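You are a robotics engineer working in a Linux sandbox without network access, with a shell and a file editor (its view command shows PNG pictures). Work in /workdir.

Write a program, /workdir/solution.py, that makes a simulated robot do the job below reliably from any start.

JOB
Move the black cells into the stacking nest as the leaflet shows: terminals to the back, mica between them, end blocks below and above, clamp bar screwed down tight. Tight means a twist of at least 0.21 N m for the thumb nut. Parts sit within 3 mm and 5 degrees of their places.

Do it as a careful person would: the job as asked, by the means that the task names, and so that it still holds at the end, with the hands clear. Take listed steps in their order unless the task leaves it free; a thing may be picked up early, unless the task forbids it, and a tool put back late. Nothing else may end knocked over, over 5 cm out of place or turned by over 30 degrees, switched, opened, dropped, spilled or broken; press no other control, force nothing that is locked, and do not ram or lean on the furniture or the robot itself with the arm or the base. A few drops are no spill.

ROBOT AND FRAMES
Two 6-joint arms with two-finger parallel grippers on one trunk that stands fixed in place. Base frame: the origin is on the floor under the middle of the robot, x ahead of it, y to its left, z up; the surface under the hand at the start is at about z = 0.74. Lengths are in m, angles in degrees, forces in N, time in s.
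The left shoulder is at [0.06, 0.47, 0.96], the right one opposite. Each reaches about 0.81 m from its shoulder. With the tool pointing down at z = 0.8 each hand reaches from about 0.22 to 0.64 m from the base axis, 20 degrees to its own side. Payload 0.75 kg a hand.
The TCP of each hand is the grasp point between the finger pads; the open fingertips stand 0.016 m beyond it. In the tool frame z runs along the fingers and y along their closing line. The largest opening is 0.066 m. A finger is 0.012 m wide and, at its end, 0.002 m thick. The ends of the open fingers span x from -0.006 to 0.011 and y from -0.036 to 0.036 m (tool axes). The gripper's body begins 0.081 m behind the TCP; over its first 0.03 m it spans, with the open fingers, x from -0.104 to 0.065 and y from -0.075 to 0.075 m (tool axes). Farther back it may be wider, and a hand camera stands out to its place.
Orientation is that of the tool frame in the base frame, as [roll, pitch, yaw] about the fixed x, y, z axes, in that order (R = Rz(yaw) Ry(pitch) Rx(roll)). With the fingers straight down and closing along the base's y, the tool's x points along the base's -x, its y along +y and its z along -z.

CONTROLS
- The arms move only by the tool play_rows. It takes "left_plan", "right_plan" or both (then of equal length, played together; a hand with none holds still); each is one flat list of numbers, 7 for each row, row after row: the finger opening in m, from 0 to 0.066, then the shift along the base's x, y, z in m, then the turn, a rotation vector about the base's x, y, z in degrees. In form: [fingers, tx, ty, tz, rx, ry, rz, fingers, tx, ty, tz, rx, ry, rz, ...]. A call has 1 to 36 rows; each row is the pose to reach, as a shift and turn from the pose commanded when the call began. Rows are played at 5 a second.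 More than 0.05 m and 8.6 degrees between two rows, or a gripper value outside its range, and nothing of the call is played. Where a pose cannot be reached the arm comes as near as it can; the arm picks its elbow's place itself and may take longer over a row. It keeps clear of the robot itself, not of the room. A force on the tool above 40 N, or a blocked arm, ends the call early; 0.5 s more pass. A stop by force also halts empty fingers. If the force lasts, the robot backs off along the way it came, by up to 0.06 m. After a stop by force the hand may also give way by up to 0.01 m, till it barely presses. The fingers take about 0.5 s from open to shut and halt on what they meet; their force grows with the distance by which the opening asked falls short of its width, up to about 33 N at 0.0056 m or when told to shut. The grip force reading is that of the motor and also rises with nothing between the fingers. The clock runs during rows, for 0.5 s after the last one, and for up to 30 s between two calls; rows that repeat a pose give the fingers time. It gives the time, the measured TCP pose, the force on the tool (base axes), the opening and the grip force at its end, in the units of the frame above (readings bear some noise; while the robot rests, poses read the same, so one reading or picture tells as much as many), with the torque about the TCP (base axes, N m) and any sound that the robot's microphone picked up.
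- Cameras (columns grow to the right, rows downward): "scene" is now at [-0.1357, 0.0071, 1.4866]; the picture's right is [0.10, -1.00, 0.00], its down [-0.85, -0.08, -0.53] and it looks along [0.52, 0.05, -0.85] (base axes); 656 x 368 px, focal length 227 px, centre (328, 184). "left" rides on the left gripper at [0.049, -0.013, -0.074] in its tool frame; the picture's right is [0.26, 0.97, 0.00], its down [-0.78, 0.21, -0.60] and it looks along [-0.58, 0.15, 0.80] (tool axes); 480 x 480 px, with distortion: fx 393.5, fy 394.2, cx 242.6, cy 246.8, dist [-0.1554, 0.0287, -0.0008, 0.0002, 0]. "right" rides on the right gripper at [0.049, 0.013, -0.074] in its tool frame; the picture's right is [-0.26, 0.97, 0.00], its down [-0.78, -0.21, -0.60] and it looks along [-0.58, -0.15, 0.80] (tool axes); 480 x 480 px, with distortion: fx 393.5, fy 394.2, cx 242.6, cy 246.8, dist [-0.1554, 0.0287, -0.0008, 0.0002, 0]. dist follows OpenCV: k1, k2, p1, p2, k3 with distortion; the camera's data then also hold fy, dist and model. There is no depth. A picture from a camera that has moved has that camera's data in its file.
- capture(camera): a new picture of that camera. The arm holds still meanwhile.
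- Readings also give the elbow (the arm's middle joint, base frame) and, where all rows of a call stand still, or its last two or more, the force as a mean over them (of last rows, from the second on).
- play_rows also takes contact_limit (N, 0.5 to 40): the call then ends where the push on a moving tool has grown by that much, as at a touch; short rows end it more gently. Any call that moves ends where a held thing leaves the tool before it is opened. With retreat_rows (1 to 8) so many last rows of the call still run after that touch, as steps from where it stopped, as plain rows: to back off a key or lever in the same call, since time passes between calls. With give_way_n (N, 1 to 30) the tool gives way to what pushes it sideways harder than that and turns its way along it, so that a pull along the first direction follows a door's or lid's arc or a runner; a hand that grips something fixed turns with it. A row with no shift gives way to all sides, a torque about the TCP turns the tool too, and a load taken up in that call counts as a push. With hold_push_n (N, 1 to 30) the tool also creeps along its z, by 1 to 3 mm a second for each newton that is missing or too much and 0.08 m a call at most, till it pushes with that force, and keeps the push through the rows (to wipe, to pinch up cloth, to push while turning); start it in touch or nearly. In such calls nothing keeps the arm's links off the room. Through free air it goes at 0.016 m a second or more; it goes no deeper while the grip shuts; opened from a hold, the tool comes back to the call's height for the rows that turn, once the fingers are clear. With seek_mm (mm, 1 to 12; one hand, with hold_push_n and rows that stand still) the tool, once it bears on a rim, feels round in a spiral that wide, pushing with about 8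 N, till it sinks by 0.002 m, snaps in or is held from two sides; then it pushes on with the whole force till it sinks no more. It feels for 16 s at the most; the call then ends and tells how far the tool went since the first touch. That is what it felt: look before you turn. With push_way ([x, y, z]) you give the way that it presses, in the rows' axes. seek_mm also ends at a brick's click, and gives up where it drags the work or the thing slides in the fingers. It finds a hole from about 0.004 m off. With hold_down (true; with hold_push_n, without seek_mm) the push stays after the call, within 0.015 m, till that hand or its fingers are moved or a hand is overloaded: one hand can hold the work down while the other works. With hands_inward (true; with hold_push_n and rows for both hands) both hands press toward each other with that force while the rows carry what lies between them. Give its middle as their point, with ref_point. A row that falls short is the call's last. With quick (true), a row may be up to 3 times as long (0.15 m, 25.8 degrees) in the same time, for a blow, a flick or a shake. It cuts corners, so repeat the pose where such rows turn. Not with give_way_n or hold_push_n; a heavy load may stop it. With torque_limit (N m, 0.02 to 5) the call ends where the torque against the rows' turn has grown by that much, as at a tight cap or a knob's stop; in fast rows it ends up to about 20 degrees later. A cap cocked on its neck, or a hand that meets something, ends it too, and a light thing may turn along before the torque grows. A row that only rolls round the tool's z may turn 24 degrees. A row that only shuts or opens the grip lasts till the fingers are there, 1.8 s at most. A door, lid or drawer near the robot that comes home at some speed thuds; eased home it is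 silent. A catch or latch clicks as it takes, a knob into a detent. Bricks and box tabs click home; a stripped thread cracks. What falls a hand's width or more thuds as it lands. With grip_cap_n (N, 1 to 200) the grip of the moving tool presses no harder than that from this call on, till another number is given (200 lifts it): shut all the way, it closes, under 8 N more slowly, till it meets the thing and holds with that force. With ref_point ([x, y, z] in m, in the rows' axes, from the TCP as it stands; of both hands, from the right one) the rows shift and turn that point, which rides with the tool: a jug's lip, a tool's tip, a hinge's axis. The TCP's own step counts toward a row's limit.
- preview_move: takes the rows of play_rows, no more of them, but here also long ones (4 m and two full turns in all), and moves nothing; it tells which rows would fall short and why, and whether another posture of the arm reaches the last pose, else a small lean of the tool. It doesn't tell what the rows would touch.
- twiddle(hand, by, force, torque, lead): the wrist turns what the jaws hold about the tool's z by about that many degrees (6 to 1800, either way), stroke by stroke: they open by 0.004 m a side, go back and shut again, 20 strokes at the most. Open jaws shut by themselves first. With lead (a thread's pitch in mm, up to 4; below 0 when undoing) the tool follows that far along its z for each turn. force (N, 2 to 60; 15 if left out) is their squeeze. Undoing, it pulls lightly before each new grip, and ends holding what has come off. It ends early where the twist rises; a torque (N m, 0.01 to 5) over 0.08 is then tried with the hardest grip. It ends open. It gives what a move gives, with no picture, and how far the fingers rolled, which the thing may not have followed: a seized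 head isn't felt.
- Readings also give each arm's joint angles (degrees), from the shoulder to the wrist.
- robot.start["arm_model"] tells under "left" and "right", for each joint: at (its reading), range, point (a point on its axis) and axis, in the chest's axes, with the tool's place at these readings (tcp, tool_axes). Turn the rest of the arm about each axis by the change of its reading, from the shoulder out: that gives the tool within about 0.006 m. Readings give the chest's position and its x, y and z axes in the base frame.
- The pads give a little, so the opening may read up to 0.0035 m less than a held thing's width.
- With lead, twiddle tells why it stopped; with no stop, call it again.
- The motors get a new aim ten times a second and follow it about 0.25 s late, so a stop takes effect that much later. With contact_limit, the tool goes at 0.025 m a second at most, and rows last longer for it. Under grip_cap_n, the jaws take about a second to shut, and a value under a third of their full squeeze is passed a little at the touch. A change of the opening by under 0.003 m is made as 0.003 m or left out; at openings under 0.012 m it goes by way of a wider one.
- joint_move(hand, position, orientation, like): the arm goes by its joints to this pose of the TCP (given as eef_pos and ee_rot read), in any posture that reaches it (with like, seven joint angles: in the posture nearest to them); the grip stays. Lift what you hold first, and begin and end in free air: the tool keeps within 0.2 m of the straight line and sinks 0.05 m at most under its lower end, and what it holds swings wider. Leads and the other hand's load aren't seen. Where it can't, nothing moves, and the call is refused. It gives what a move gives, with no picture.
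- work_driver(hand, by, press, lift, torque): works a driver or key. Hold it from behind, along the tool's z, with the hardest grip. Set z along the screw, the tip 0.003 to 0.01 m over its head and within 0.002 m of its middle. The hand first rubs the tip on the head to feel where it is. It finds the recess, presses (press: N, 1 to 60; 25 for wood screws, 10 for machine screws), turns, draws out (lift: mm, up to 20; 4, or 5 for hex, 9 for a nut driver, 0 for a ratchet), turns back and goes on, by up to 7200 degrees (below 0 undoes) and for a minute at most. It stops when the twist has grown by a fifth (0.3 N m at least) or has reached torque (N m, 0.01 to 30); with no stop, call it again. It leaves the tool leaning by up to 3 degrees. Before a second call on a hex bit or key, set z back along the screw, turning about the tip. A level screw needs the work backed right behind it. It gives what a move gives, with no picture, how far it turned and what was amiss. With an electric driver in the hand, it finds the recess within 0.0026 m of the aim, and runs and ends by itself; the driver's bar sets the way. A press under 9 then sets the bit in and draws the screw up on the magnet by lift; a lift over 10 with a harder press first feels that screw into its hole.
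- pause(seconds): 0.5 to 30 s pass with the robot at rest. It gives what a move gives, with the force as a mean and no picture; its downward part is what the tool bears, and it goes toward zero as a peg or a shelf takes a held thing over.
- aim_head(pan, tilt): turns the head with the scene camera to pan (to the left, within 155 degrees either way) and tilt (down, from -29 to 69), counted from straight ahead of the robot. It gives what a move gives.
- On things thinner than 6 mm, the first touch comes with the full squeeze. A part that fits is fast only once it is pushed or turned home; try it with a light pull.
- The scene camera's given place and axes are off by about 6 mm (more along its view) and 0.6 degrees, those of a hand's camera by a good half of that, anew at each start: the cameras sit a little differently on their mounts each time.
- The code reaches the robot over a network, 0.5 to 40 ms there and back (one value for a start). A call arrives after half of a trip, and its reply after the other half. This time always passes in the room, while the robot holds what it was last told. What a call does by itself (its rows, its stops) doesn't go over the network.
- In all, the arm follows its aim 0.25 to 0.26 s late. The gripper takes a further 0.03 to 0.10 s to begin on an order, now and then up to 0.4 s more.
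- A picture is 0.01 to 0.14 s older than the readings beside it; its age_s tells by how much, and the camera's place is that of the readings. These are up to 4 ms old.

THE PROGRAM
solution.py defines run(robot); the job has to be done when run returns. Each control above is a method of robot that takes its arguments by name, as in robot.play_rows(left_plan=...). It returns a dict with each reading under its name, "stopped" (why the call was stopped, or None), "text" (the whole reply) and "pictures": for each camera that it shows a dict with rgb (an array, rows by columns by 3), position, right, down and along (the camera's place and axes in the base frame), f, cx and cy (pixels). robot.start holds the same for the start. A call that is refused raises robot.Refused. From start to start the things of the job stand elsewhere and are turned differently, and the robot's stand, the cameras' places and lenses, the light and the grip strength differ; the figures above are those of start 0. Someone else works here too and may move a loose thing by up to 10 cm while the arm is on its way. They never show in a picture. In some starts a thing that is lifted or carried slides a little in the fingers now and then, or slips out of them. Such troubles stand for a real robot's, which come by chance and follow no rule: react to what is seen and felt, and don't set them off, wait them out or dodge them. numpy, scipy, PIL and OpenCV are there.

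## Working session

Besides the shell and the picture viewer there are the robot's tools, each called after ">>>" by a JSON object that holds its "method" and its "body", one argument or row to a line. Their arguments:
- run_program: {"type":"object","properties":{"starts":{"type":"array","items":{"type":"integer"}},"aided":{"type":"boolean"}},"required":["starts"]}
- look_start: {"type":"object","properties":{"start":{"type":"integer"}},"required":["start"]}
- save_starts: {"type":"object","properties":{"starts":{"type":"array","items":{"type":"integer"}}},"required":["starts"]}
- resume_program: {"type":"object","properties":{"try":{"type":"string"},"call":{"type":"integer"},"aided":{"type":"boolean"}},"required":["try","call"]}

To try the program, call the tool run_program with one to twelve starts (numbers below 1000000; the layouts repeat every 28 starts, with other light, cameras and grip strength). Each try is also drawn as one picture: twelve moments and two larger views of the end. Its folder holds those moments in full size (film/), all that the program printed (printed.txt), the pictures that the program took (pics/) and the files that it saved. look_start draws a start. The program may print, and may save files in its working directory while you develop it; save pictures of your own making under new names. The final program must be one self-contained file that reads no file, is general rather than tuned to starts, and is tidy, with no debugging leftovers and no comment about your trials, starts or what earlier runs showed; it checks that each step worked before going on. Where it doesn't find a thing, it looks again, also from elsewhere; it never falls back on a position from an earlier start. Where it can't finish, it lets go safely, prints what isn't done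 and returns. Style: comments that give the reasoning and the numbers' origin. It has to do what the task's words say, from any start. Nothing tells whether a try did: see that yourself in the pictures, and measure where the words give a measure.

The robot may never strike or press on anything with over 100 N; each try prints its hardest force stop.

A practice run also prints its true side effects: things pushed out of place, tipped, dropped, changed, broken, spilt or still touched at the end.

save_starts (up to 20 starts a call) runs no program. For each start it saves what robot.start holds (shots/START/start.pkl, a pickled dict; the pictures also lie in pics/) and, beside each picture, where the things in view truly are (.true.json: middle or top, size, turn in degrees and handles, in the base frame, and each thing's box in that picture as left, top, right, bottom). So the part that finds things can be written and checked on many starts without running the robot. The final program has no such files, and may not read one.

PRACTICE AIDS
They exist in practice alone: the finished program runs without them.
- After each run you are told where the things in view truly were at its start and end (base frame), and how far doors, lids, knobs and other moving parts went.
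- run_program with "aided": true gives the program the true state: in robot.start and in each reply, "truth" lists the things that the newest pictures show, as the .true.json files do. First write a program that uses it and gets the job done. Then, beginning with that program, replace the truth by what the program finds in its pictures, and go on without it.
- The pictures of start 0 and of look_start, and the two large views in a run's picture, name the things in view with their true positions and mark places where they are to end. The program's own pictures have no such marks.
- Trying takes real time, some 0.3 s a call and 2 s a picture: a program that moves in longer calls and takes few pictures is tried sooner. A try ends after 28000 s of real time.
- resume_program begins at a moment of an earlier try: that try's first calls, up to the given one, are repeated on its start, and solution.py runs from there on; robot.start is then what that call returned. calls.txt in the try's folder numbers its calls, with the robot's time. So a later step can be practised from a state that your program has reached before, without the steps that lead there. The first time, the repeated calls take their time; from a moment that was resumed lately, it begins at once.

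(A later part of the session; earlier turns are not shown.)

```bash
cd /workdir && cat src/f_bench.py src/g_find.py
```

```text
# ---------------------------------------------------------------------------
# The bench with what is known to lie on it.
# ---------------------------------------------------------------------------
ROUGHLY = spread([6, 6, 1.5], [2, 2, 5])                # how well a part's pose is known from afar


class Part:
    def __init__(self, kind, T, sd):
        self.kind, self.size = kind, SIZE[kind]
        self.T, self.sd = T, sd         # in the base frame; while it is held, in the tool's
        self.placed = self.tight = False
        self.taken_at = None            # the tool's pose when it gripped the part
        self.seen, self.share = 0, 0.0  # how it showed in the last picture, see Thing

    @property
    def boxes(self):
        if self.kind == "nut":          # four strips make an octagon
            return Boxes([turn("z", yaw) for yaw in (0, 45, 90, 135)], [self.size * (0.5, 0.2, 0.5)] * 4)
        return Boxes(np.eye(4), self.size / 2)


class Bench:
    def __init__(self, robot):
        self.robot = robot
        self.arms = [Arm(robot, "left"), Arm(robot, "right")]
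        self.T, self.parts, self.backdrop = None, [], Boxes()

    def lying(self):
        return [part for part in self.parts if all(part is not arm.held for arm in self.arms)]

    def loose(self, kind=None):
        return [part for part in self.parts if not part.placed and kind in (None, part.kind)]

    def obstacles(self, *without, fixed=True):
        return sum((part.boxes.at(part.T) for part in self.lying() if part not in without),
                   (FIXTURE_BOXES + self.backdrop).at(self.T) + DECK if fixed and self.T is not None else Boxes())

    def resting(self, part, T):
        """The pose in which the part would lie at T's place and heading: its middle as low as what is under it allows."""
        T = upright(T)
        grid = np.array([(x, y, 0) for x in np.linspace(-0.5, 0.5, 14) for y in np.linspace(-0.47, 0.47, 25)]) * part.size
        if part.kind == "nut":          # it stands on its boss
            T[2, 3] = np.median(self.obstacles(part).top(apply(T, grid / 2))) + part.size[2] / 2
            return T
        under = self.obstacles(part).top(apply(T, grid))
        # The underside is the plane over all these points that is lowest in the middle.
        z, a, b = linprog([1, 0, 0], -np.c_[np.ones(len(grid)), grid[:, :2]], -under, bounds=(None, None)).x
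        T[2, 3] = z + part.size[2] / 2 * np.sqrt(1 + a * a + b * b)
        return T @ turn("y", -np.degrees(np.arctan(a))) @ turn("x", np.degrees(np.arctan(b)))

    def room(self, arm, q, obstacles, opening, far=0.03):
        """The least distance of the arm from the obstacles, for rows of angles."""
        tool, link, forearm = arm.links(q)
        fingers, body = finger_boxes(opening), body_boxes(arm.side)
        return np.min([gaps(tool, fingers, obstacles, far) + 3 * MM,        # their boxes are ample
                       gaps(tool, body, obstacles, far), gaps(link, LINK_BOXES, obstacles, far),
                       gaps(forearm, FOREARM_BOXES, obstacles, far),
                       gaps(forward(arm.shoulder, q)[0], fingers + body, DECK, far)], 0)    # the robot goes by its readings

    def ways_to_lie(self, part, T):
        """The poses in which the part may rest about there: near an edge it may have tipped or not."""
        ways = []
        for x, y in ((0, 0), (7, 0), (-7, 0), (0, 7), (0, -7)):
            way = self.resting(part, shift(x * MM, y * MM) @ T)
            way[:2, 3] = T[:2, 3]
            if all(abs(between(way, other) / spread(3, 3)).max() > 1 for other in ways):
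                ways.append(way)
        return ways + [way @ turn("z", 180) for way in ways if part.kind == "cell"]

    def match(self, view, n, guesses, reach, spares=()):
        """Fit the view's thing n from each guess of a pose and spread, and keep the best; spares serve where none fits well."""
        best, most = view.things[n], -np.inf
        for k, (T, sd) in enumerate([*guesses, *spares]):
            if k >= len(guesses) and best.share > 0.72:
                break
            view.things[n] = thing = Thing(best.solids, T, sd, best.rides)
            view.search(reach, (-6, -3, 0, 3, 6), thing)
            view.fit(thing)
            merit = view.merit(thing)
            say('     guess', k, thing.matched, thing.seen, merit, u(between(guesses[0][0], thing.T))) if VERBOSE else 0  # DEV
            if merit > most + (3 + 0.05 * best.seen) * (1 if k < len(guesses) else 2.5):    # earlier guesses are likelier
                best, most = thing, merit
        view.things[n] = best

    def guesses(self, arm, part, unsure):
        """Likely poses of a part with their spreads, and less likely ones."""
        loosely = spread(5, 6)
        if part is not arm.held:
            likely = [(T, ROUGHLY) for T in self.ways_to_lie(part, part.T)] if unsure else [(part.T, part.sd)]
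            return likely, [(part.T, spread(8, 10))]
        # The pads turn a part square and push it to the middle. It slips most easily by turning about the closing line.
        across = part.T[:3, 0] * np.sign(part.T[1, 0])
        square = about(TIP, pose(R=Rotation.align_vectors([(0, 1, 0)], [across])[0].as_matrix())) @ part.T
        square[1, 3] = 0
        likely = [(square, part.sd), (part.T, part.sd)] if unsure else [(part.T, part.sd)]
        slipped = [about(TIP, turn("y", angle)) @ square for angle in (0, 8, -8, 18, -18, 30, -30, 45, -45, 65, -65)]
        slipped[3:3] = [square @ shift(y=y * MM) for y in (12, -12)]
        return likely, [(T, loosely) for T in slipped]

    def look(self, arm, focus=None, unsure=False, calibrate=False):
        """Take a picture with the arm's camera and correct the poses of the tool and of the parts in view.

        The part in focus is searched for more widely; unsure: it may also lie in another way than was thought."""
        debug_before(self, arm, focus, unsure, calibrate)  # DEV
        picture = Picture(self.robot.capture(camera=arm.name)["pictures"][arm.name])
        arm.read = picture.T @ inv(arm.told_mount)
        arm.q = backward(arm.shoulder, arm.read)[0]
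        doubt, slopes = arm.expect()
        parts = self.lying() + [arm.held] * (arm.held is not None)
        fingers = Thing(finger_solids(arm.opening), np.eye(4), spread(3, 0.2) if calibrate else None, True)
        view = View(picture, [Thing(SOLIDS[part.kind], part.T, part.sd, part is arm.held) for part in parts]
                    + [fingers, Thing(BENCH + FIXTURE, self.T)], arm.tool, arm.mount, doubt)
        if np.degrees(np.sqrt(doubt.diagonal()[3:].max())) > 1.5:
            view.search(70, (-8, -4, 0, 4, 8), width=5)
        view.search(21, (-2, 0, 2))
        if calibrate:
            view.search(33, thing=fingers)
        if focus:
            likely, spares = self.guesses(arm, focus, unsure)
            self.match(view, parts.index(focus), likely, 45 if unsure else 24, spares)
        view.fit()
        if calibrate:                   # the fingers are where the tool is: what differs is the camera's place
            view.mount, view.tool, fingers.T = inv(fingers.T) @ arm.mount, view.tool @ fingers.T, np.eye(4)
            arm.mount = view.mount
        arm.learn(view, slopes)
        for part, thing in zip(parts, view.things):
            part.seen, part.share = thing.seen, thing.share
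            near = np.linalg.norm(view.relative(thing)[:3, 3]) < 0.42      # from farther off a fit is no better than ROUGHLY
            if thing.share > (0.45 if part is focus else 0.6) and (near or part is focus):
                part.T, part.sd = thing.T, np.maximum(thing.sd_left, spread(1, 0.7))
        debug_view(self, arm, view, focus and view.things[parts.index(focus)])  # DEV
        return view

    def travel(self, arm, goal, opening=None):
        """Go to a true pose: straight up as far as needed, across by the joints, straight down."""
        obstacles, start = self.obstacles(), arm.tool
        wide = max(arm.opening, opening or 0)

        def room(q):
            held = gaps(arm.links(q)[0], arm.held.boxes.at(arm.held.T), obstacles) if arm.held else 1.0
            return np.minimum(self.room(arm, q, obstacles, wide), held)

        ends = room(np.vstack([arm.q, arm.angles(goal)]))
        for height in min(start[2, 3], goal[2, 3]) + np.arange(0, 0.36, 0.02):
            a, b = (raised(T, max(0, height - T[2, 3])) for T in (start, goal))
            up = arm.line(a, start, 14)
            down = np.vstack([arm.line(b, goal, 14)[::-1], arm.angles(goal)])
            count = int(abs(down[0] - up[-1]).max() / 1.5) + 2
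            across = np.linspace(up[-1], down[0], count)
            # Near its ends the way may be as tight as the ends are; farther off it needs 20 mm.
            tcp = arm.links(across)[0][:, :3, 3]
            need = np.minimum(20 * MM, np.minimum(ends[0] + 0.5 * np.linalg.norm(tcp - start[:3, 3], axis=1),
                                                  ends[1] + 0.5 * np.linalg.norm(tcp - goal[:3, 3], axis=1)))
            if ((room(across) >= need - MM).all() and room(up).min() >= min(ends[0], 4 * MM) - 2 * MM
                    and room(down).min() >= min(ends[1], 4 * MM) - 2 * MM):
                stopped = arm.follow(np.vstack([up, across, down]), opening)
                if stopped:
                    raise Trouble(f"the {arm.name} arm was stopped on its way: {stopped}")
                return
        raise Trouble(f"no free way for the {arm.name} arm")

    def rise(self, arm, height):
        """Go up, and a little aside where that gives more room: a hand that rubs on a guide jams if it is pulled straight up."""
        obstacles, best = self.obstacles(), (-np.inf, None)
        for x, y in itertools.product((0, -5 * MM, 5 * MM), repeat=2):
            aside = shift(x, y, min(height, 20 * MM)) @ arm.tool
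            path = np.vstack([arm.line(aside), arm.line(raised(aside, max(height - 20 * MM, 0)), aside)])
            room = np.minimum(self.room(arm, path, obstacles, arm.opening), 9 * MM)
            if arm.held:
                room = np.minimum(room, gaps(arm.links(path)[0], arm.held.boxes.at(arm.held.T), obstacles) + 8 * MM)
            best = max(best, (room.mean() - 0.2 * np.hypot(x, y), path), key=lambda pair: pair[0])
        return arm.follow(best[1], pace=0.5, free=False)

    def park(self, arm):
        """Fold the arm at its own side, out of the other's way and of the head camera's view."""
        if not arm.parked:
            self.travel(arm, arm.links(np.array([5 * arm.side, -5, 105, 0, 80, 0]))[0][0])
            arm.parked = True

    def go_and_see(self, arm, point, focus=None, calibrate=False):
        """Look at a point, clear of the fingers, from as upright a pose as the arm reaches. Returns the view, or None."""
        away = np.degrees(np.arctan2(*(point - arm.shoulder)[1::-1]))
        for lean, distance in itertools.product(range(-10, 56, 5), (0.32, 0.38)):
            R = (turn("z", away) @ turn("y", 180 - lean))[:3, :3]
            T = pose(point - R @ (arm.mount[:3, 3] + distance * np.array([-0.38, 0, 0.92])), R)
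            q = arm.angles(T)
            if ((q > LOWEST + 20) & (q < HIGHEST - 10)).all() and self.room(arm, q, self.obstacles(), 0.066)[0] > 25 * MM:
                self.use(arm)
                self.travel(arm, T, 0.066)
                return self.look(arm, focus, focus is not None, calibrate)
        return None

    def use(self, arm):
        """Make way for this arm."""
        for other in self.arms:
            if other is not arm:
                self.park(other)


# ---------------------------------------------------------------------------
# Finding the fixture and the parts.
# ---------------------------------------------------------------------------
WANTED = {"cell": 6, "mica": 5, "block": 2, "bar": 1, "nut": 2}
MADE_OF = {"cell": ("black", "red"), "mica": ("tan",), "block": ("metal", "grey", "white"), "bar": ("orange",),
           "nut": ("black",)}
MAP_STEP = 3 * MM
MAP = np.stack(np.meshgrid(np.arange(-0.25, 0.36, MAP_STEP), np.arange(-0.6, 0.6, MAP_STEP), indexing="ij"), -1)
HEAD_DOUBT = np.diag(spread(6, 0.6) ** 2)               # how far off the head camera's given pose is


def find_fixture(picture):
    """The bench frame, from the head camera's picture; None if the fixture doesn't show."""
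    best = (-np.inf, None)
    for x, y in itertools.product(np.arange(0.36, 0.62, 0.05), np.arange(-0.25, 0.26, 0.05)):
        fixture = Thing(BENCH + FIXTURE, shift(x, y, BENCH_Z), spread([50, 50, 0.1], [0.01, 0.01, 10]))
        view = View(picture, [fixture], picture.T, np.eye(4), HEAD_DOUBT / 100)
        best = max(best, (view.search(40, range(-9, 10, 3), fixture, width=6), view), key=lambda pair: pair[0])
    view = best[1].fit().fit()
    return view.things[0].T if view.things[0].share > 0.35 else None


def from_above(bench, view, height):
    """Maps of the bench at a height: the stuff that is seen, the stuff that is foreseen, and what is in sight."""
    picture = view.picture
    X = apply(inv(view.tool @ view.mount) @ bench.T, np.dstack([MAP, np.full(MAP.shape[:2], height)]))
    uv = picture.pixel(X)
    in_sight = picture.inside(uv) & (X[..., 2] > 0)
    seen, foreseen = np.zeros((2,) + in_sight.shape, int)
    seen[in_sight] = picture.stuffs()[tuple(np.round(uv[in_sight]).astype(int).T[::-1])]
    depth, foreseen[in_sight], _ = view.cast(uv[in_sight])
    in_sight[in_sight] = depth > X[in_sight, 2] - 25 * MM
    return seen, foreseen, in_sight


def find_backdrop(bench, view):
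    """Boxes for what stands behind the fixture, such as the leaflet: it begins where the green bench ends for long."""
    seen, _, in_sight = from_above(bench, view, 0.0)
    covered = cv2.blur(np.where(in_sight, seen != STUFF["green"], 0.5).astype(np.float32), (9, 1))
    boxes, depth = Boxes(), round(0.09 / MAP_STEP)      # deeper than any part that lies there
    first = np.searchsorted(MAP[:, 0, 0], 0.14)
    for j in range(0, MAP.shape[1], 10):
        feet = [i for i in range(first, len(MAP) - depth) if covered[i, j] > 0.8 and covered[i:i + depth, j].mean() > 0.9]
        if feet:                        # the leaflet leans back by some 30 degrees; 20 are reckoned with
            boxes += Boxes.of(((0, 60), (-20, 20), (0, 320))).at(shift(*MAP[feet[0], j]) @ turn("y", 20))
    return boxes


def likely_places(kind, maps):
    """Where the maps show a patch of the kind's size and colour that nothing known accounts for: x, y and heading."""
    def mean(image, patch):
        return cv2.filter2D(image.astype(np.float32), -1, patch / patch.sum(), borderType=cv2.BORDER_CONSTANT)

    seen, foreseen, in_sight = maps
    own = [STUFF[name] for name in MADE_OF[kind]]
    evidence = np.where(np.isin(seen, own), 1.0 - np.isin(foreseen, own), -1.0) * in_sight
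    count = int(np.hypot(*SIZE[kind][:2]) / 2 / MAP_STEP) + 7
    offsets = np.stack(np.meshgrid(*[np.arange(-count, count + 1) * MAP_STEP] * 2, indexing="ij"), -1)
    yaws, scores = range(0, 180, 180 if kind == "nut" else 5), []
    for yaw in yaws:
        local = abs(offsets @ turn("z", yaw)[:2, :2])
        beyond = np.hypot(*local.T) - SIZE[kind][0] / 2 if kind == "nut" else (local - SIZE[kind][:2] / 2).max(-1)
        inside, ring = beyond < -MM, (beyond > 9 * MM) & (beyond < 18 * MM)
        label = 1.0
        if kind == "cell":              # two black ends with the bright label between them
            inside &= local[..., 1] > 42 * MM
            label = mean(seen == STUFF["metal"], (local < (12 * MM, 28 * MM)).all(-1))
        scores.append(mean(evidence, inside) - 1.5 * mean(evidence > 0, ring) + label - 1)
    score, yaw = np.max(scores, 0), np.array(yaws)[np.argmax(scores, 0)]
    for _ in range(WANTED[kind] + 4):
        best = np.unravel_index(score.argmax(), score.shape)
        if score[best] < (-0.15 if kind == "cell" else 0.2):   # cells lie close together, which lowers their scores
            return
        say('  candidate', kind, MAP[best] * 1000, yaw[best], round(float(score[best]), 2))  # DEV
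        yield (*MAP[best], yaw[best])
        local = abs((MAP - MAP[best]) @ turn("z", yaw[best])[:2, :2])
        score[(local < 0.8 * SIZE[kind][:2]).all(-1)] = -1


def missing(bench):
    return [kind for kind, count in WANTED.items() if sum(part.kind == kind for part in bench.parts) < count]


def terminals_first(view, T):
    """A cell's pose, turned round if its red terminal shows at the other side."""
    ways = [T, T @ turn("z", 180)]
    tab = np.array([(x, y, 7) for x in (19, 22, 25) for y in (34, 42, 50)]) * MM
    uv = np.array([view.picture.pixel(apply(inv(view.tool @ view.mount) @ way, tab)) for way in ways])
    redness = pick(view.picture.colour, uv)[..., 1].mean(1)
    return ways[int(redness[1] > redness[0] + 0.15)]


def discover(bench, view, level):
    """Add the missing parts that the view shows lying about that high over the bench."""
    for kind in missing(bench):
        eye, top = (view.tool @ view.mount)[:3, 3], level + SIZE[kind][2]
        for x, y, yaw in likely_places(kind, from_above(bench, view, top)):
            if x < -0.22:               # the bench's dark front edge
                continue
            part, T = Part(kind, None, ROUGHLY), bench.T @ shift(x, y, top) @ turn("z", yaw)
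            sight = T[:3, 3] - eye
            for _ in range(2):          # along the line of sight to the height at which it rests
                part.T = bench.resting(part, T)
                T[:3, 3] += sight * np.clip(part.T[2, 3] + part.size[2] / 2 - T[2, 3], -0.012, 0.012) / sight[2]
            if abs(part.T[2, 3] + part.size[2] / 2 - T[2, 3]) > 12 * MM:
                continue
            view.things.insert(0, Thing(SOLIDS[kind], part.T))
            bench.match(view, 0, [(T, ROUGHLY) for T in bench.ways_to_lie(part, part.T)], 20)
            thing = view.things[0]
            say('    fit', thing.matched, thing.seen, rel(bench, thing.T))  # DEV
            if thing.share > 0.45 and gaps(thing.T, part.boxes, bench.obstacles())[0] > -6 * MM:
                part.T = thing.T = thing.expected = terminals_first(view, thing.T) if kind == "cell" else thing.T
                bench.parts.append(part)
                if kind not in missing(bench):
                    break
            else:
                view.things.pop(0)


def head_view(bench, picture):
    """Forget the loose parts, and find anew those that the head camera's picture shows on the bench."""
    view = View(picture, [], picture.T, np.eye(4), HEAD_DOUBT)
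    for n in range(2):                  # parts hide edges of the fixture, so the first fit, without them, is a little off
        bench.parts = [part for part in bench.parts if part.placed]
        view.things = [Thing(SOLIDS[part.kind], part.T) for part in bench.parts] + [Thing(BENCH + FIXTURE, bench.T)]
        if n == 0:
            view.search(16)
            view.fit()
        bench.backdrop = find_backdrop(bench, view)
        discover(bench, view, 8 * MM)
        if n == 0:
            view.fit()
    return view


def find_bench(bench):
    """Find the fixture with the head camera, and measure each hand's camera and each arm's errors against it."""
    for arm in bench.arms:
        bench.park(arm)
    for pan, tilt in ((0, 50), (15, 62), (-15, 40)):
        bench.robot.aim_head(pan=pan, tilt=tilt)
        picture = Picture(bench.robot.capture(camera="scene")["pictures"]["scene"])
        T = find_fixture(picture)
        if T is not None:
            break
    else:
        raise Trouble("the stacking nest isn't to be seen")
    bench.T = T
    view = head_view(bench, picture)
    bench.T = upright(picture.T @ inv(view.tool) @ T)
    bench.T[2, 3] = BENCH_Z
    for part in bench.parts:
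        part.T = bench.T @ inv(T) @ part.T
    debug_view(bench, None, view, None)  # DEV
    for arm in bench.arms[::-1]:
        bench.go_and_see(arm, apply(bench.T, (-0.05, 0.18 * arm.side, 0)), calibrate=True)


def look_closely(bench, part):
    """Look at a part with the nearer hand's camera, else with the other's. Returns whether it is there."""
    point = part.T[:3, 3]
    arms = sorted(bench.arms, key=lambda arm: np.linalg.norm(point - arm.shoulder))
    return any(bench.go_and_see(arm, point, part) and part.share > 0.45 for arm in arms)


def confirm(bench):
    """Look closely at each part that has only been seen from afar, and forget those that aren't there."""
    for part in sorted(bench.loose(), key=lambda part: -part.T[1, 3]):
        if np.array_equal(part.sd, ROUGHLY) and not look_closely(bench, part):
            say('not confirmed', part.kind, rel(bench, part.T))  # DEV
            bench.parts.remove(part)


def find_parts(bench, anew):
    """Find the parts that are missing, or all loose ones anew: what the head camera doesn't show, with the hands' cameras."""
    # A part that has slipped may also lie in the nest or across the guides.
    levels = [8 * MM, max([part.T[2, 3] + part.size[2] / 2 - BENCH_Z for part in bench.parts if part.placed] + [NEST_FLOOR]),
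              GUIDE_TOP]
    if anew:
        for arm in bench.arms:
            bench.park(arm)
        view = head_view(bench, Picture(bench.robot.capture(camera="scene")["pictures"]["scene"]))
        for level in levels[1:]:
            discover(bench, view, level)
        debug_view(bench, None, view, None)  # DEV
    confirm(bench)
    left, right = bench.arms
    for arm, x, y in ((left, 110, 0), (left, 100, 300), (left, -120, 300), (left, -120, 50),
                      (right, 110, -50), (right, 100, -300), (right, -120, -300), (right, -120, 0)):
        view = missing(bench) and bench.go_and_see(arm, apply(bench.T, (x * MM, y * MM, 0)))
        for level in levels if view else ():
            discover(bench, view, level)
        confirm(bench)
    if missing(bench):
        raise Trouble("not found: " + ", ".join(missing(bench)))
```

```bash
cd /workdir && cat src/g_plan.py src/h_handle.py
```

```text
# ---------------------------------------------------------------------------
# Planning: which arm takes which part how, and whether it has to lay it down on
# the way, for the other arm or for a better grip. Each choice has a cost; one
# more lift costs LIFT, and what can't be done costs infinitely much.
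# ---------------------------------------------------------------------------
LIFT = 1.2
HOVER = 30 * MM                         # the hand comes straight down from this far above
TURNS = {"cell": [0], "mica": [0, 180], "block": [0, 180], "bar": [0, 180], "nut": range(0, 360, 15)}
LEANS = range(-57, 58, 3)
FALL = 40 * MM                          # the most that a slab is left to slide down between the guides
MOST_TILT = {"cell": 4, "block": 14, "mica": 14}         # between the guides; a cell that is tilted by 9 degrees wedges there
DEPTH = {"cell": -4 * MM, "block": -4 * MM, "mica": -4 * MM, "bar": -2 * MM, "nut": 0.0}   # of the finger ends


def jaws_for(kind):
    """The opening that passes a part's sides; a cell's terminals stand out by 4 mm."""
    return min(0.066, SIZE[kind][0] + 16 * MM)


def make_grips(kind, yaws, leans, alongs, tilts=(0,), skews=(0,), rises=(0,)):
    """Poses of the tool in a part's frame, and their costs.

    A lean about the closing line keeps the pads flat on the part's sides; tilt and skew don't."""
    yaw, lean, along, tilt, skew, rise = np.array(list(itertools.product(yaws, leans, alongs, tilts, skews, rises)), float).T
    down = np.array([[0, 1, 0], [1, 0, 0], [0, 0, -1.0]])
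    R = turns("z", skew) @ turns("y", tilt) @ turns("z", yaw) @ turns("x", -lean) @ down
    depth = DEPTH[kind] + rise * MM - SIZE[kind][0] / 2 * np.tan(np.radians(abs(tilt)))
    weight = 0.1 if kind == "mica" else 0.6             # a heavy part held off its middle may swing down
    cost = weight * (along / 50) ** 2 + 0.3 * (lean / 45) ** 2 + 0.3 * abs(tilt) + 0.15 * abs(skew) * (kind != "nut")
    across = 2 * MM * (abs(along) > 15) * (kind == "cell")     # over a terminal a cell's middle is that much farther back
    return poses(np.c_[across, along * MM, depth] - R @ TIP, R), cost


def squared(grips):
    """The grips that come out of these when the pads have turned the part square to them."""
    R = grips[:, :3, :3]
    axis = np.cross(R[:, :, 1], np.c_[np.sign(R[:, 0, 1]), np.zeros((len(R), 2))])
    R = Rotation.from_rotvec(axis / np.sinc(np.arcsin(np.linalg.norm(axis, axis=1)) / np.pi)[:, None]).as_matrix() @ R
    return poses(grips[:, :3, 3] + (grips[:, :3, :3] - R) @ TIP, R)


def grips_for(kind, awkward=False):
    if kind == "nut":
        if awkward:
            return make_grips(kind, (0, 180), LEANS, [0], (-8, -4, 0, 4, 8), range(0, 180, 4), (0, 3.5))
        return make_grips(kind, (0, 180), LEANS, [0], [0], range(0, 180, 6))
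    if awkward:
        return make_grips(kind, (0, 180), range(-60, 61, 5), range(-60, 61, 15), range(-20, 21, 5), np.linspace(-27, 27, 9))
    return make_grips(kind, (0, 180), LEANS, range(-60, 61, 6))


def tip_corners(opening):
    return np.array([(x * MM, s * opening / 2, TIP[2], 1) for s in (-1, 1) for x in (-1, 4, 9)]).T


def strain(bench, arm, T, obstacles, opening):
    """The cost of tool poses: it rises as the elbow gets straight or the room gets tight."""
    q = arm.angles(T)
    cost = np.full(len(q), np.inf)
    some = np.flatnonzero(((q > LOWEST + SPARE) & (q < HIGHEST - SPARE)).all(1))
    for chunk in np.array_split(some, len(some) // 1000 + 1):
        if len(chunk):
            room = bench.room(arm, q[chunk], obstacles, opening, far=10 * MM)
            short = np.maximum([(10 * MM - room) / (7 * MM), (32 - q[chunk, 2]) / 15, (q[chunk, 1] - 73) / 8], 0)
            cost[chunk] = np.where(room > 2.5 * MM, (short ** 2).sum(0), np.inf)
    return cost


def reach_for(bench, arm, part, T, grips):
    """The costs of holding a part that lies at T by these grips, and the tool's poses.

    Where the finger ends would meet what is under them, the tool stays that much higher."""
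    tools, cost = T @ grips, np.full(len(grips), np.inf)
    some = np.flatnonzero(arm.angles(tools)[:, 2] > LOWEST[2])
    if not len(some):
        return cost, tools
    obstacles, opening = bench.obstacles(part), jaws_for(part.kind)
    ends = (tools[some] @ np.c_[tip_corners(opening + 3 * MM), tip_corners(part.size[0])])[:, :3].transpose(0, 2, 1)
    lift = np.maximum((obstacles.widened(3 * MM).top(ends) - ends[..., 2]).max(1), 0)
    tools[some, 2, 3] += lift
    # How far the higher finger reaches down the part's side.
    heights = (inv(T) @ tools[some] @ tip_corners(part.size[0]))[:, 2].reshape(-1, 2, 3)
    bite = part.size[2] / 2 - (0.75 * heights.min(2) + 0.25 * heights.max(2)).max(1)
    some, bite = some[bite > 1.5 * MM], bite[bite > 1.5 * MM]
    enough = min(8 * MM, part.size[2] + 2 * MM)
    cost[some] = 3 * np.maximum(1 - bite / enough, 0) ** 2 + np.maximum(
        *(strain(bench, arm, raised(tools[some], h), obstacles, opening) for h in (0, HOVER)))
    return cost, tools


class Plan:
    """The ways by which a part gets to its seat, the pose in which it is to end."""

    def __init__(self, bench, kind, seat):
        self.bench, self.kind, self.seat = bench, kind, seat
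        self.grips, self.effort = grips_for(kind)
        self.direct, self.spot_costs = {}, {}
        for arm in bench.arms:
            # A grip comes out some millimetres and degrees off, so its neighbours' costs count too.
            cost = self.to_seat(arm, self.grips)[0]
            worst = maximum_filter(cost.reshape(2, len(LEANS), -1), (1, 3, 3)).ravel()
            self.direct[arm] = 0.5 * cost + 0.5 * np.minimum(worst, cost + 2 * LIFT)

    def to_seat(self, arm, grips):
        """For each grip: the cost of lowering the part to its seat, and its pose where it is let go.

        Where the arm doesn't reach all the way down, a slab goes between the guides at a slant: tilted toward the
        robot, or with its free end lower. It slides down the last bit."""
        best, releases = np.full(len(grips), np.inf), np.tile(self.seat, (len(grips), 1, 1))
        step = 4 if len(grips) > 1 else 2
        slants = [(-tilt, slope) for tilt in range(0, MOST_TILT.get(self.kind, -1) + 1, step) for slope in range(-16, 17, step)
                  if tilt + abs(slope) and (tilt <= 4 or not slope)]
        for group in ([(0, 0)], slants):
            ways = np.array([(*slant, yaw) for slant in group for yaw in TURNS[self.kind]], float).reshape(-1, 3)
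            n, way = np.divmod(np.arange(len(grips) * len(ways)), max(len(ways), 1))
            cost, at = self.lowering(arm, grips[n], *ways[way].T, best[n])
            for k in np.argsort(cost)[:np.isfinite(cost).sum()][::-1]:
                best[n[k]], releases[n[k]] = cost[k], at[k]
        return best, releases

    def lowering(self, arm, grips, tilt, slope, yaw, bound):
        """The cost, where it is under the bound, and the part's last pose, for rows of a grip and the part's angles."""
        size, slab = SIZE[self.kind], self.kind in STACK
        obstacles, opening = self.bench.obstacles(*self.bench.loose()), size[0] + 10 * MM
        T = poses(0, turns("y", tilt) @ turns("x", slope) @ turns("z", yaw))
        ends = T @ grips @ tip_corners(size[0])
        # Where the camera looks along the part, flatter than 30 degrees, the part hides the nest from it.
        awkward = (np.maximum((np.degrees(np.arccos(-(grips @ arm.mount)[:, 2, 2])) - 60) / 12, 0) ** 2
                   + abs(tilt) * (0.08 + 8 * size[2]) + 0.1 * abs(slope))
        T[:, 2, 3] = abs(T[:, 2, :2]) @ size[:2] / 2
        if slab:                                        # the finger ends stay above the layer beneath, and between the guides
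            T[:, 2, 3] = np.maximum(T[:, 2, 3], -size[2] / 2 - ends[:, 2].min(1))
            room = GUIDE_Y - abs(ends[:, 1]).max(1)
            awkward += np.where(room > 4 * MM, np.maximum((12 * MM - room) / (6 * MM), 0) ** 2, np.inf)
        some = np.flatnonzero((awkward < bound) & (slope * ends[:, 1, 0] >= 30 * MM * abs(slope)))
        best, worst, falls = np.full(len(T), np.inf), np.zeros(len(T)), np.zeros(len(T))
        T, most = self.seat @ T, FALL * slab
        entry = self.bench.T[2, 3] + (GUIDE_TOP if slab else STUD_TOP) + size[2] / 2 + 10 * MM - self.seat[2, 3]
        for fall in np.r_[np.arange(entry, most + 5 * MM, -12 * MM), np.arange(most, -MM, -4 * MM)]:
            if not len(some):
                break
            worst[some] = np.maximum(worst[some], strain(self.bench, arm, raised(T[some], fall + MM) @ grips[some], obstacles, opening))
            cost = worst[some] + awkward[some] + (abs(fall) / (12 * MM)) ** 1.5
            better = (cost < np.minimum(best, bound)[some]) & (fall <= most)
            best[some[better]], falls[some[better]] = cost[better], fall
            some = some[worst[some] + awkward[some] < np.minimum(best, bound)[some]]
        T[:, 2, 3] += falls + MM
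        return best, T

    def spots(self, part):
        """Free places to lay the part down, and the costs from there on."""
        if part not in self.spot_costs:
            places = [(-110, y, 0) for y in (-50, 0, 40)] + [(-185, y, 0) for y in range(-120, 301, 30)]
            if self.kind != "nut":
                places += [(x, y, 16) for x, y in POCKETS] + [(x, y, 10) for x in range(-140, 61, 40) for y in (-195, -210, -385)]
            places = [(self.bench.T @ shift(*np.array(place) * MM), None) for place in places]
            if self.kind in STACK:      # the clamp bar lies where both hands reach; it makes a stand, though a narrow one
                places += [(upright(bar.T) @ shift(0, y * MM, bar.size[2] / 2), bar) for y in (-80, -40, 0, 36)
                           for bar in self.bench.loose("bar") if bar.T[2, 2] > 0.999 and bar.T[2, 3] < BENCH_Z + 10 * MM]
            self.spot_costs[part] = []
            for T, stand in places:
                T = raised(T, part.size[2] / 2)
                if gaps(T, part.boxes, self.bench.obstacles(part, stand, fixed=False))[0] < (22 if self.kind == "nut" else 7) * MM:
                    continue
                for yaw in (0, 180) if self.kind == "cell" else (0,):
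                    costs = [np.inf]
                    for arm, direct in self.direct.items():
                        some = np.flatnonzero(np.isfinite(direct))
                        some = some[np.argsort(direct[some] + self.effort[some])[:300]]
                        if len(some):
                            there = reach_for(self.bench, arm, part, T @ turn("z", yaw), self.grips[some])[0]
                            costs.append((there + direct[some] + self.effort[some]).min())
                    if np.isfinite(min(costs)):
                        cost = LIFT + min(costs) + (stand is not None)
                        self.spot_costs[part] += [(cost, T @ turn("z", yaw + t)) for t in TURNS[self.kind]]
            self.spot_costs[part].sort(key=lambda spot: spot[0])
        return self.spot_costs[part]

    def to_spot(self, arm, part, grips):
        """For each grip: the cost of the way through the best place to lay the part down, and the tool's pose there."""
        best, tools = np.full(len(grips), np.inf), np.tile(np.eye(4), (len(grips), 1, 1))
        for onward, T in self.spots(part):
            some = np.flatnonzero(best > onward + 0.3)
            if len(some):
                cost, there = reach_for(self.bench, arm, part, T, grips[some])
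                better = cost + onward < best[some]
                best[some[better]], tools[some[better]] = cost[better] + onward, there[better]
        return best, tools

    def choose(self, parts, arms, near=None):
        """The cheapest way to begin: (cost, part, arm, grip).

        Detours and awkward grips are only looked at where nothing cheaper is left. near: the tool's pose, if it is there already."""
        best = (np.inf, None, None, None)
        for least, awkward, detour in ((0, False, False), (LIFT + 0.3, False, True), (LIFT + 1.5, True, True)):
            for part, arm in itertools.product(parts, arms):
                if best[0] < least:
                    return best
                grips, effort = grips_for(self.kind, True) if awkward else (self.grips, self.effort)
                cost, tools = reach_for(self.bench, arm, part, part.T, grips)
                cost += effort
                if near is not None:
                    cost += 2 * np.linalg.norm(tools[:, :3, :3] - near[:3, :3], axis=(1, 2))
                if detour:
                    cost[np.argsort(cost)[200:]] = np.inf
                    some = np.flatnonzero(np.isfinite(cost))
                    if len(some):
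                        held = grips[some] if self.kind == "nut" else squared(grips[some])
                        cost[some] += np.minimum(self.to_spot(arm, part, held)[0], self.to_seat(arm, held)[0])
                else:
                    cost += self.direct[arm]
                if cost.min() < best[0]:
                    best = (cost.min(), part, arm, grips[cost.argmin()])
        return best


# ---------------------------------------------------------------------------
# Handling: taking a part, setting it into its seat, laying it down.
# ---------------------------------------------------------------------------
def off(arm, goal):
    """How far the tool is from a pose, in mm and degrees."""
    return abs(between(arm.tool, goal) / spread(1, 1))


def check(stopped, doing):
    if stopped:
        raise Trouble(f"stopped while {doing}: {stopped}")


def come_over(bench, arm, goal, opening=None):
    """Bring the tool to a pose in free air, to about a millimetre sideways."""
    if (off(arm, goal) > (15, 15, 25, 10, 10, 10)).any():
        bench.travel(arm, goal, opening)
    else:
        check(arm.settle(goal, spread([0.7, 0.7, 3.5], [0.8, 0.8, 0.5]), opening=opening), "taking aim")


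def take(bench, plan, parts):
    """Take the handiest of these parts and lift it. Returns the arm."""
    _, part, arm, grip = plan.choose(parts, bench.arms)
    if part is None:
        raise Trouble(f"no {plan.kind} is within reach")
    bench.use(arm)
    opening, height = jaws_for(part.kind), HOVER
    tool = reach_for(bench, arm, part, part.T, grip[None])[1][0]
    for n in range(7):
        come_over(bench, arm, raised(tool, height), opening)
        bench.look(arm, part, unsure=n == 0)
        moved = [other for other in bench.loose() if other is part and part.share < 0.45 or other.seen > 60 and other.share < 0.15]
        if moved:
            raise Trouble(f"a {moved[0].kind} isn't where it was")
        cost, (tool,) = reach_for(bench, arm, part, part.T, grip[None])
        if n == 0 or not np.isfinite(cost[0]):
            _, _, _, grip = plan.choose([part], [arm], near=arm.tool)
            if grip is None:
                raise Trouble(f"the {part.kind} can't be taken as it lies")
            tool = reach_for(bench, arm, part, part.T, grip[None])[1][0]
        say('take', part.kind, arm.name, describe(part.T, tool), 'off', off(arm, tool))  # DEV
        if n and (off(arm, tool) < (1.2 + 0.2 * n, 2.5, 40, 2, 2, 2)).all():
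            break
        height = 20 * MM
    # Where the finger ends have to go down to what the part lies on, they are to touch it.
    touch = tool[2, 3] - (part.T @ grip)[2, 3] > 0.5 * MM
    goal = raised(tool, -1.5 * MM * touch)
    for _ in range(3):
        check(arm.move(goal, pace=0.5, free=not touch), f"reaching for the {part.kind}")
        if (off(arm, tool) < (2.5, 2.5, 1.2 if touch else 2.0, 2, 2, 2)).all():
            break
    say('at grip', u(between(tool, arm.tool)), 'touch', touch, force(arm))  # DEV
    if off(arm, tool)[2] > 5:
        raise Trouble(f"the fingers didn't get down beside the {part.kind}")
    arm.fingers(0.0, 4)
    say('opening', arm.opening, arm.reply[arm.name + '_grip_force'])  # DEV
    if not -4 * MM < arm.opening - part.size[0] < 13 * MM:
        raise Trouble(f"the fingers didn't get the {part.kind}")
    if part.kind == "nut":              # it is round: its x is taken to run along the closing line
        part.T = part.T @ turn("z", heading(arm.tool @ turn("z", 90)) - heading(part.T))
    arm.held, part.taken_at = part, arm.tool
    part.T, part.sd = inv(arm.tool) @ part.T, spread(3, 4)
    check(bench.rise(arm, 35 * MM), f"lifting the {part.kind}")
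    look_at_held(bench, arm, unsure=True)
    return arm


def holds(arm):
    return arm.held is not None and arm.opening > arm.held.size[0] - 5 * MM


def look_at_held(bench, arm, unsure=False):
    """Measure the part in the hand: it may have slid."""
    part = arm.held
    part.sd = np.maximum(part.sd, spread(2, [1, 3, 1]))
    bench.look(arm, part, unsure)
    say('held', describe(np.eye(4), inv(part.T)), 'at', rel(bench, arm.tool @ part.T), arm.opening)  # DEV
    if not holds(arm):
        raise Trouble(f"the {part.kind} has slipped out")


def let_go(bench, arm, T, sd, clear):
    """Open the fingers, see that the part lies about at T, and rise to the height clear."""
    part = arm.held
    arm.fingers(min(0.066, arm.opening + 10 * MM), 3)
    arm.held, part.T, part.sd = None, T, sd
    check(bench.rise(arm, 12 * MM), "leaving a part")
    bench.look(arm, part)
    say('rests', rel(bench, part.T), round(part.share, 2))  # DEV
    check(bench.rise(arm, max(clear - arm.tool[2, 3], 15 * MM)), "leaving a part")


def lower(arm, goal):
    """Lower the tool to a pose, slowly, in steps after each of which the way is corrected, or till something bears it."""
    for _ in range(6):
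        left = arm.tool[2, 3] - goal[2, 3]
        if left < 2.5 * MM:
            break
        stopped = arm.move(raised(goal, left - 45 * MM if left > 60 * MM else 0), pace=0.4, free=False)
        say('  lower', u(between(goal, arm.tool)), force(arm))  # DEV
        if stopped or arm.borne > 13:   # the joints' friction reads up to 5 N here, rubbing on the guides as much again
            break


def lay_down(bench, plan, arm):
    """Lay the held part where it is best taken anew, else where it came from."""
    part = arm.held
    cost, (tool,) = plan.to_spot(arm, part, inv(part.T)[None])
    T = (tool if np.isfinite(cost[0]) else part.taken_at) @ part.T
    say('lay', part.kind, rel(bench, T), cost)  # DEV
    for n in range(4):
        come_over(bench, arm, raised(T @ inv(part.T), 12 * MM if n else HOVER))
        look_at_held(bench, arm)
        if (off(arm, T @ inv(part.T)) < (2, 2, 40, 2, 2, 1.5)).all():
            break
    lower(arm, T @ inv(part.T))
    say('laid', rel(bench, arm.tool @ part.T), force(arm))  # DEV
    let_go(bench, arm, bench.resting(part, arm.tool @ part.T), ROUGHLY, 0)


def set_in(bench, plan, arm):
    """Lower the held part to its seat and let go. Where the grip won't do for that, the part stays in the hand."""
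    part, slab = arm.held, plan.kind in STACK
    rim = bench.T[2, 3] + (GUIDE_TOP if slab else STUD_TOP)
    corners = np.array(list(itertools.product((-0.5, 0.5), (-0.5, 0.5), (-0.5,)))) * part.size
    # The guides' flare takes up 3 mm; the holes of bar and nuts have less than 1 mm to spare.
    within = (1.2, 1.2, 0.7) if slab else (0.6, 0.6, 0.35 if plan.kind == "bar" else 180)
    planned, catches = None, 0
    for n in range(12):
        if planned is None or (abs(between(planned, inv(part.T)) / spread(2.5, 2)) > 1).any():
            planned = inv(part.T)
            cost, (release,) = plan.to_seat(arm, planned[None])
            say('to seat', cost, rel(bench, release))  # DEV
            if not np.isfinite(cost[0]) or cost[0] > LIFT + 1 and cost[0] > plan.to_spot(arm, part, planned[None])[0][0] + 1:
                return
            entry = raised(release, rim - apply(release, corners)[:, 2].min())
        come_over(bench, arm, raised(entry, (6 if n else 14) * MM) @ inv(part.T))
        look_at_held(bench, arm)
        error = abs(between(arm.tool @ part.T, entry) / spread(1, 1))
        if n == 0 or (error[[0, 1, 5]] > np.multiply(within, 1 + 0.15 * n)).any() or error[3:5].max() > 2:
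            continue
        # First just past the rim: a part that catches there only turns in the fingers, and a corner stays up.
        grip = inv(part.T)
        inside = raised(release, max(rim - (14 if slab else 7) * MM - apply(release, corners)[:, 2].max(), 0))
        lower(arm, inside @ grip)
        look_at_held(bench, arm)
        T = arm.tool @ part.T
        depths = [rim - apply(at, corners)[:, 2].max() for at in (T, inside)]
        say('entered', np.array(depths) * 1000, u(between(inside, T)))  # DEV
        if depths[0] > 0.35 * depths[1] and abs(T[:2, 3] - inside[:2, 3]).max() < 5 * MM:
            lower(arm, release @ grip)
            if arm.tool[2, 3] < (release @ grip)[2, 3] + (15 if slab else 8) * MM:
                break
        say('caught')  # DEV
        check(arm.move(raised(arm.tool, rim + 8 * MM - apply(arm.tool @ part.T, corners)[:, 2].min()), pace=0.5, free=False),
              "backing out")
        catches += 1
        if catches == 4:                # a new grip is likelier to help than a fifth try
            return
    else:
        return
    say('release', rel(bench, arm.tool @ part.T), force(arm), 'room', bench.room(arm, arm.q, bench.obstacles(), arm.opening) * 1000, arm.q)  # DEV
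    yaw = min(TURNS[plan.kind], key=lambda yaw: abs(wrap(heading(plan.seat) + yaw - heading(release))))
    let_go(bench, arm, plan.seat @ turn("z", yaw), spread([1, 1, 3], [2, 2, 1]), bench.T[2, 3] + 0.2)
```

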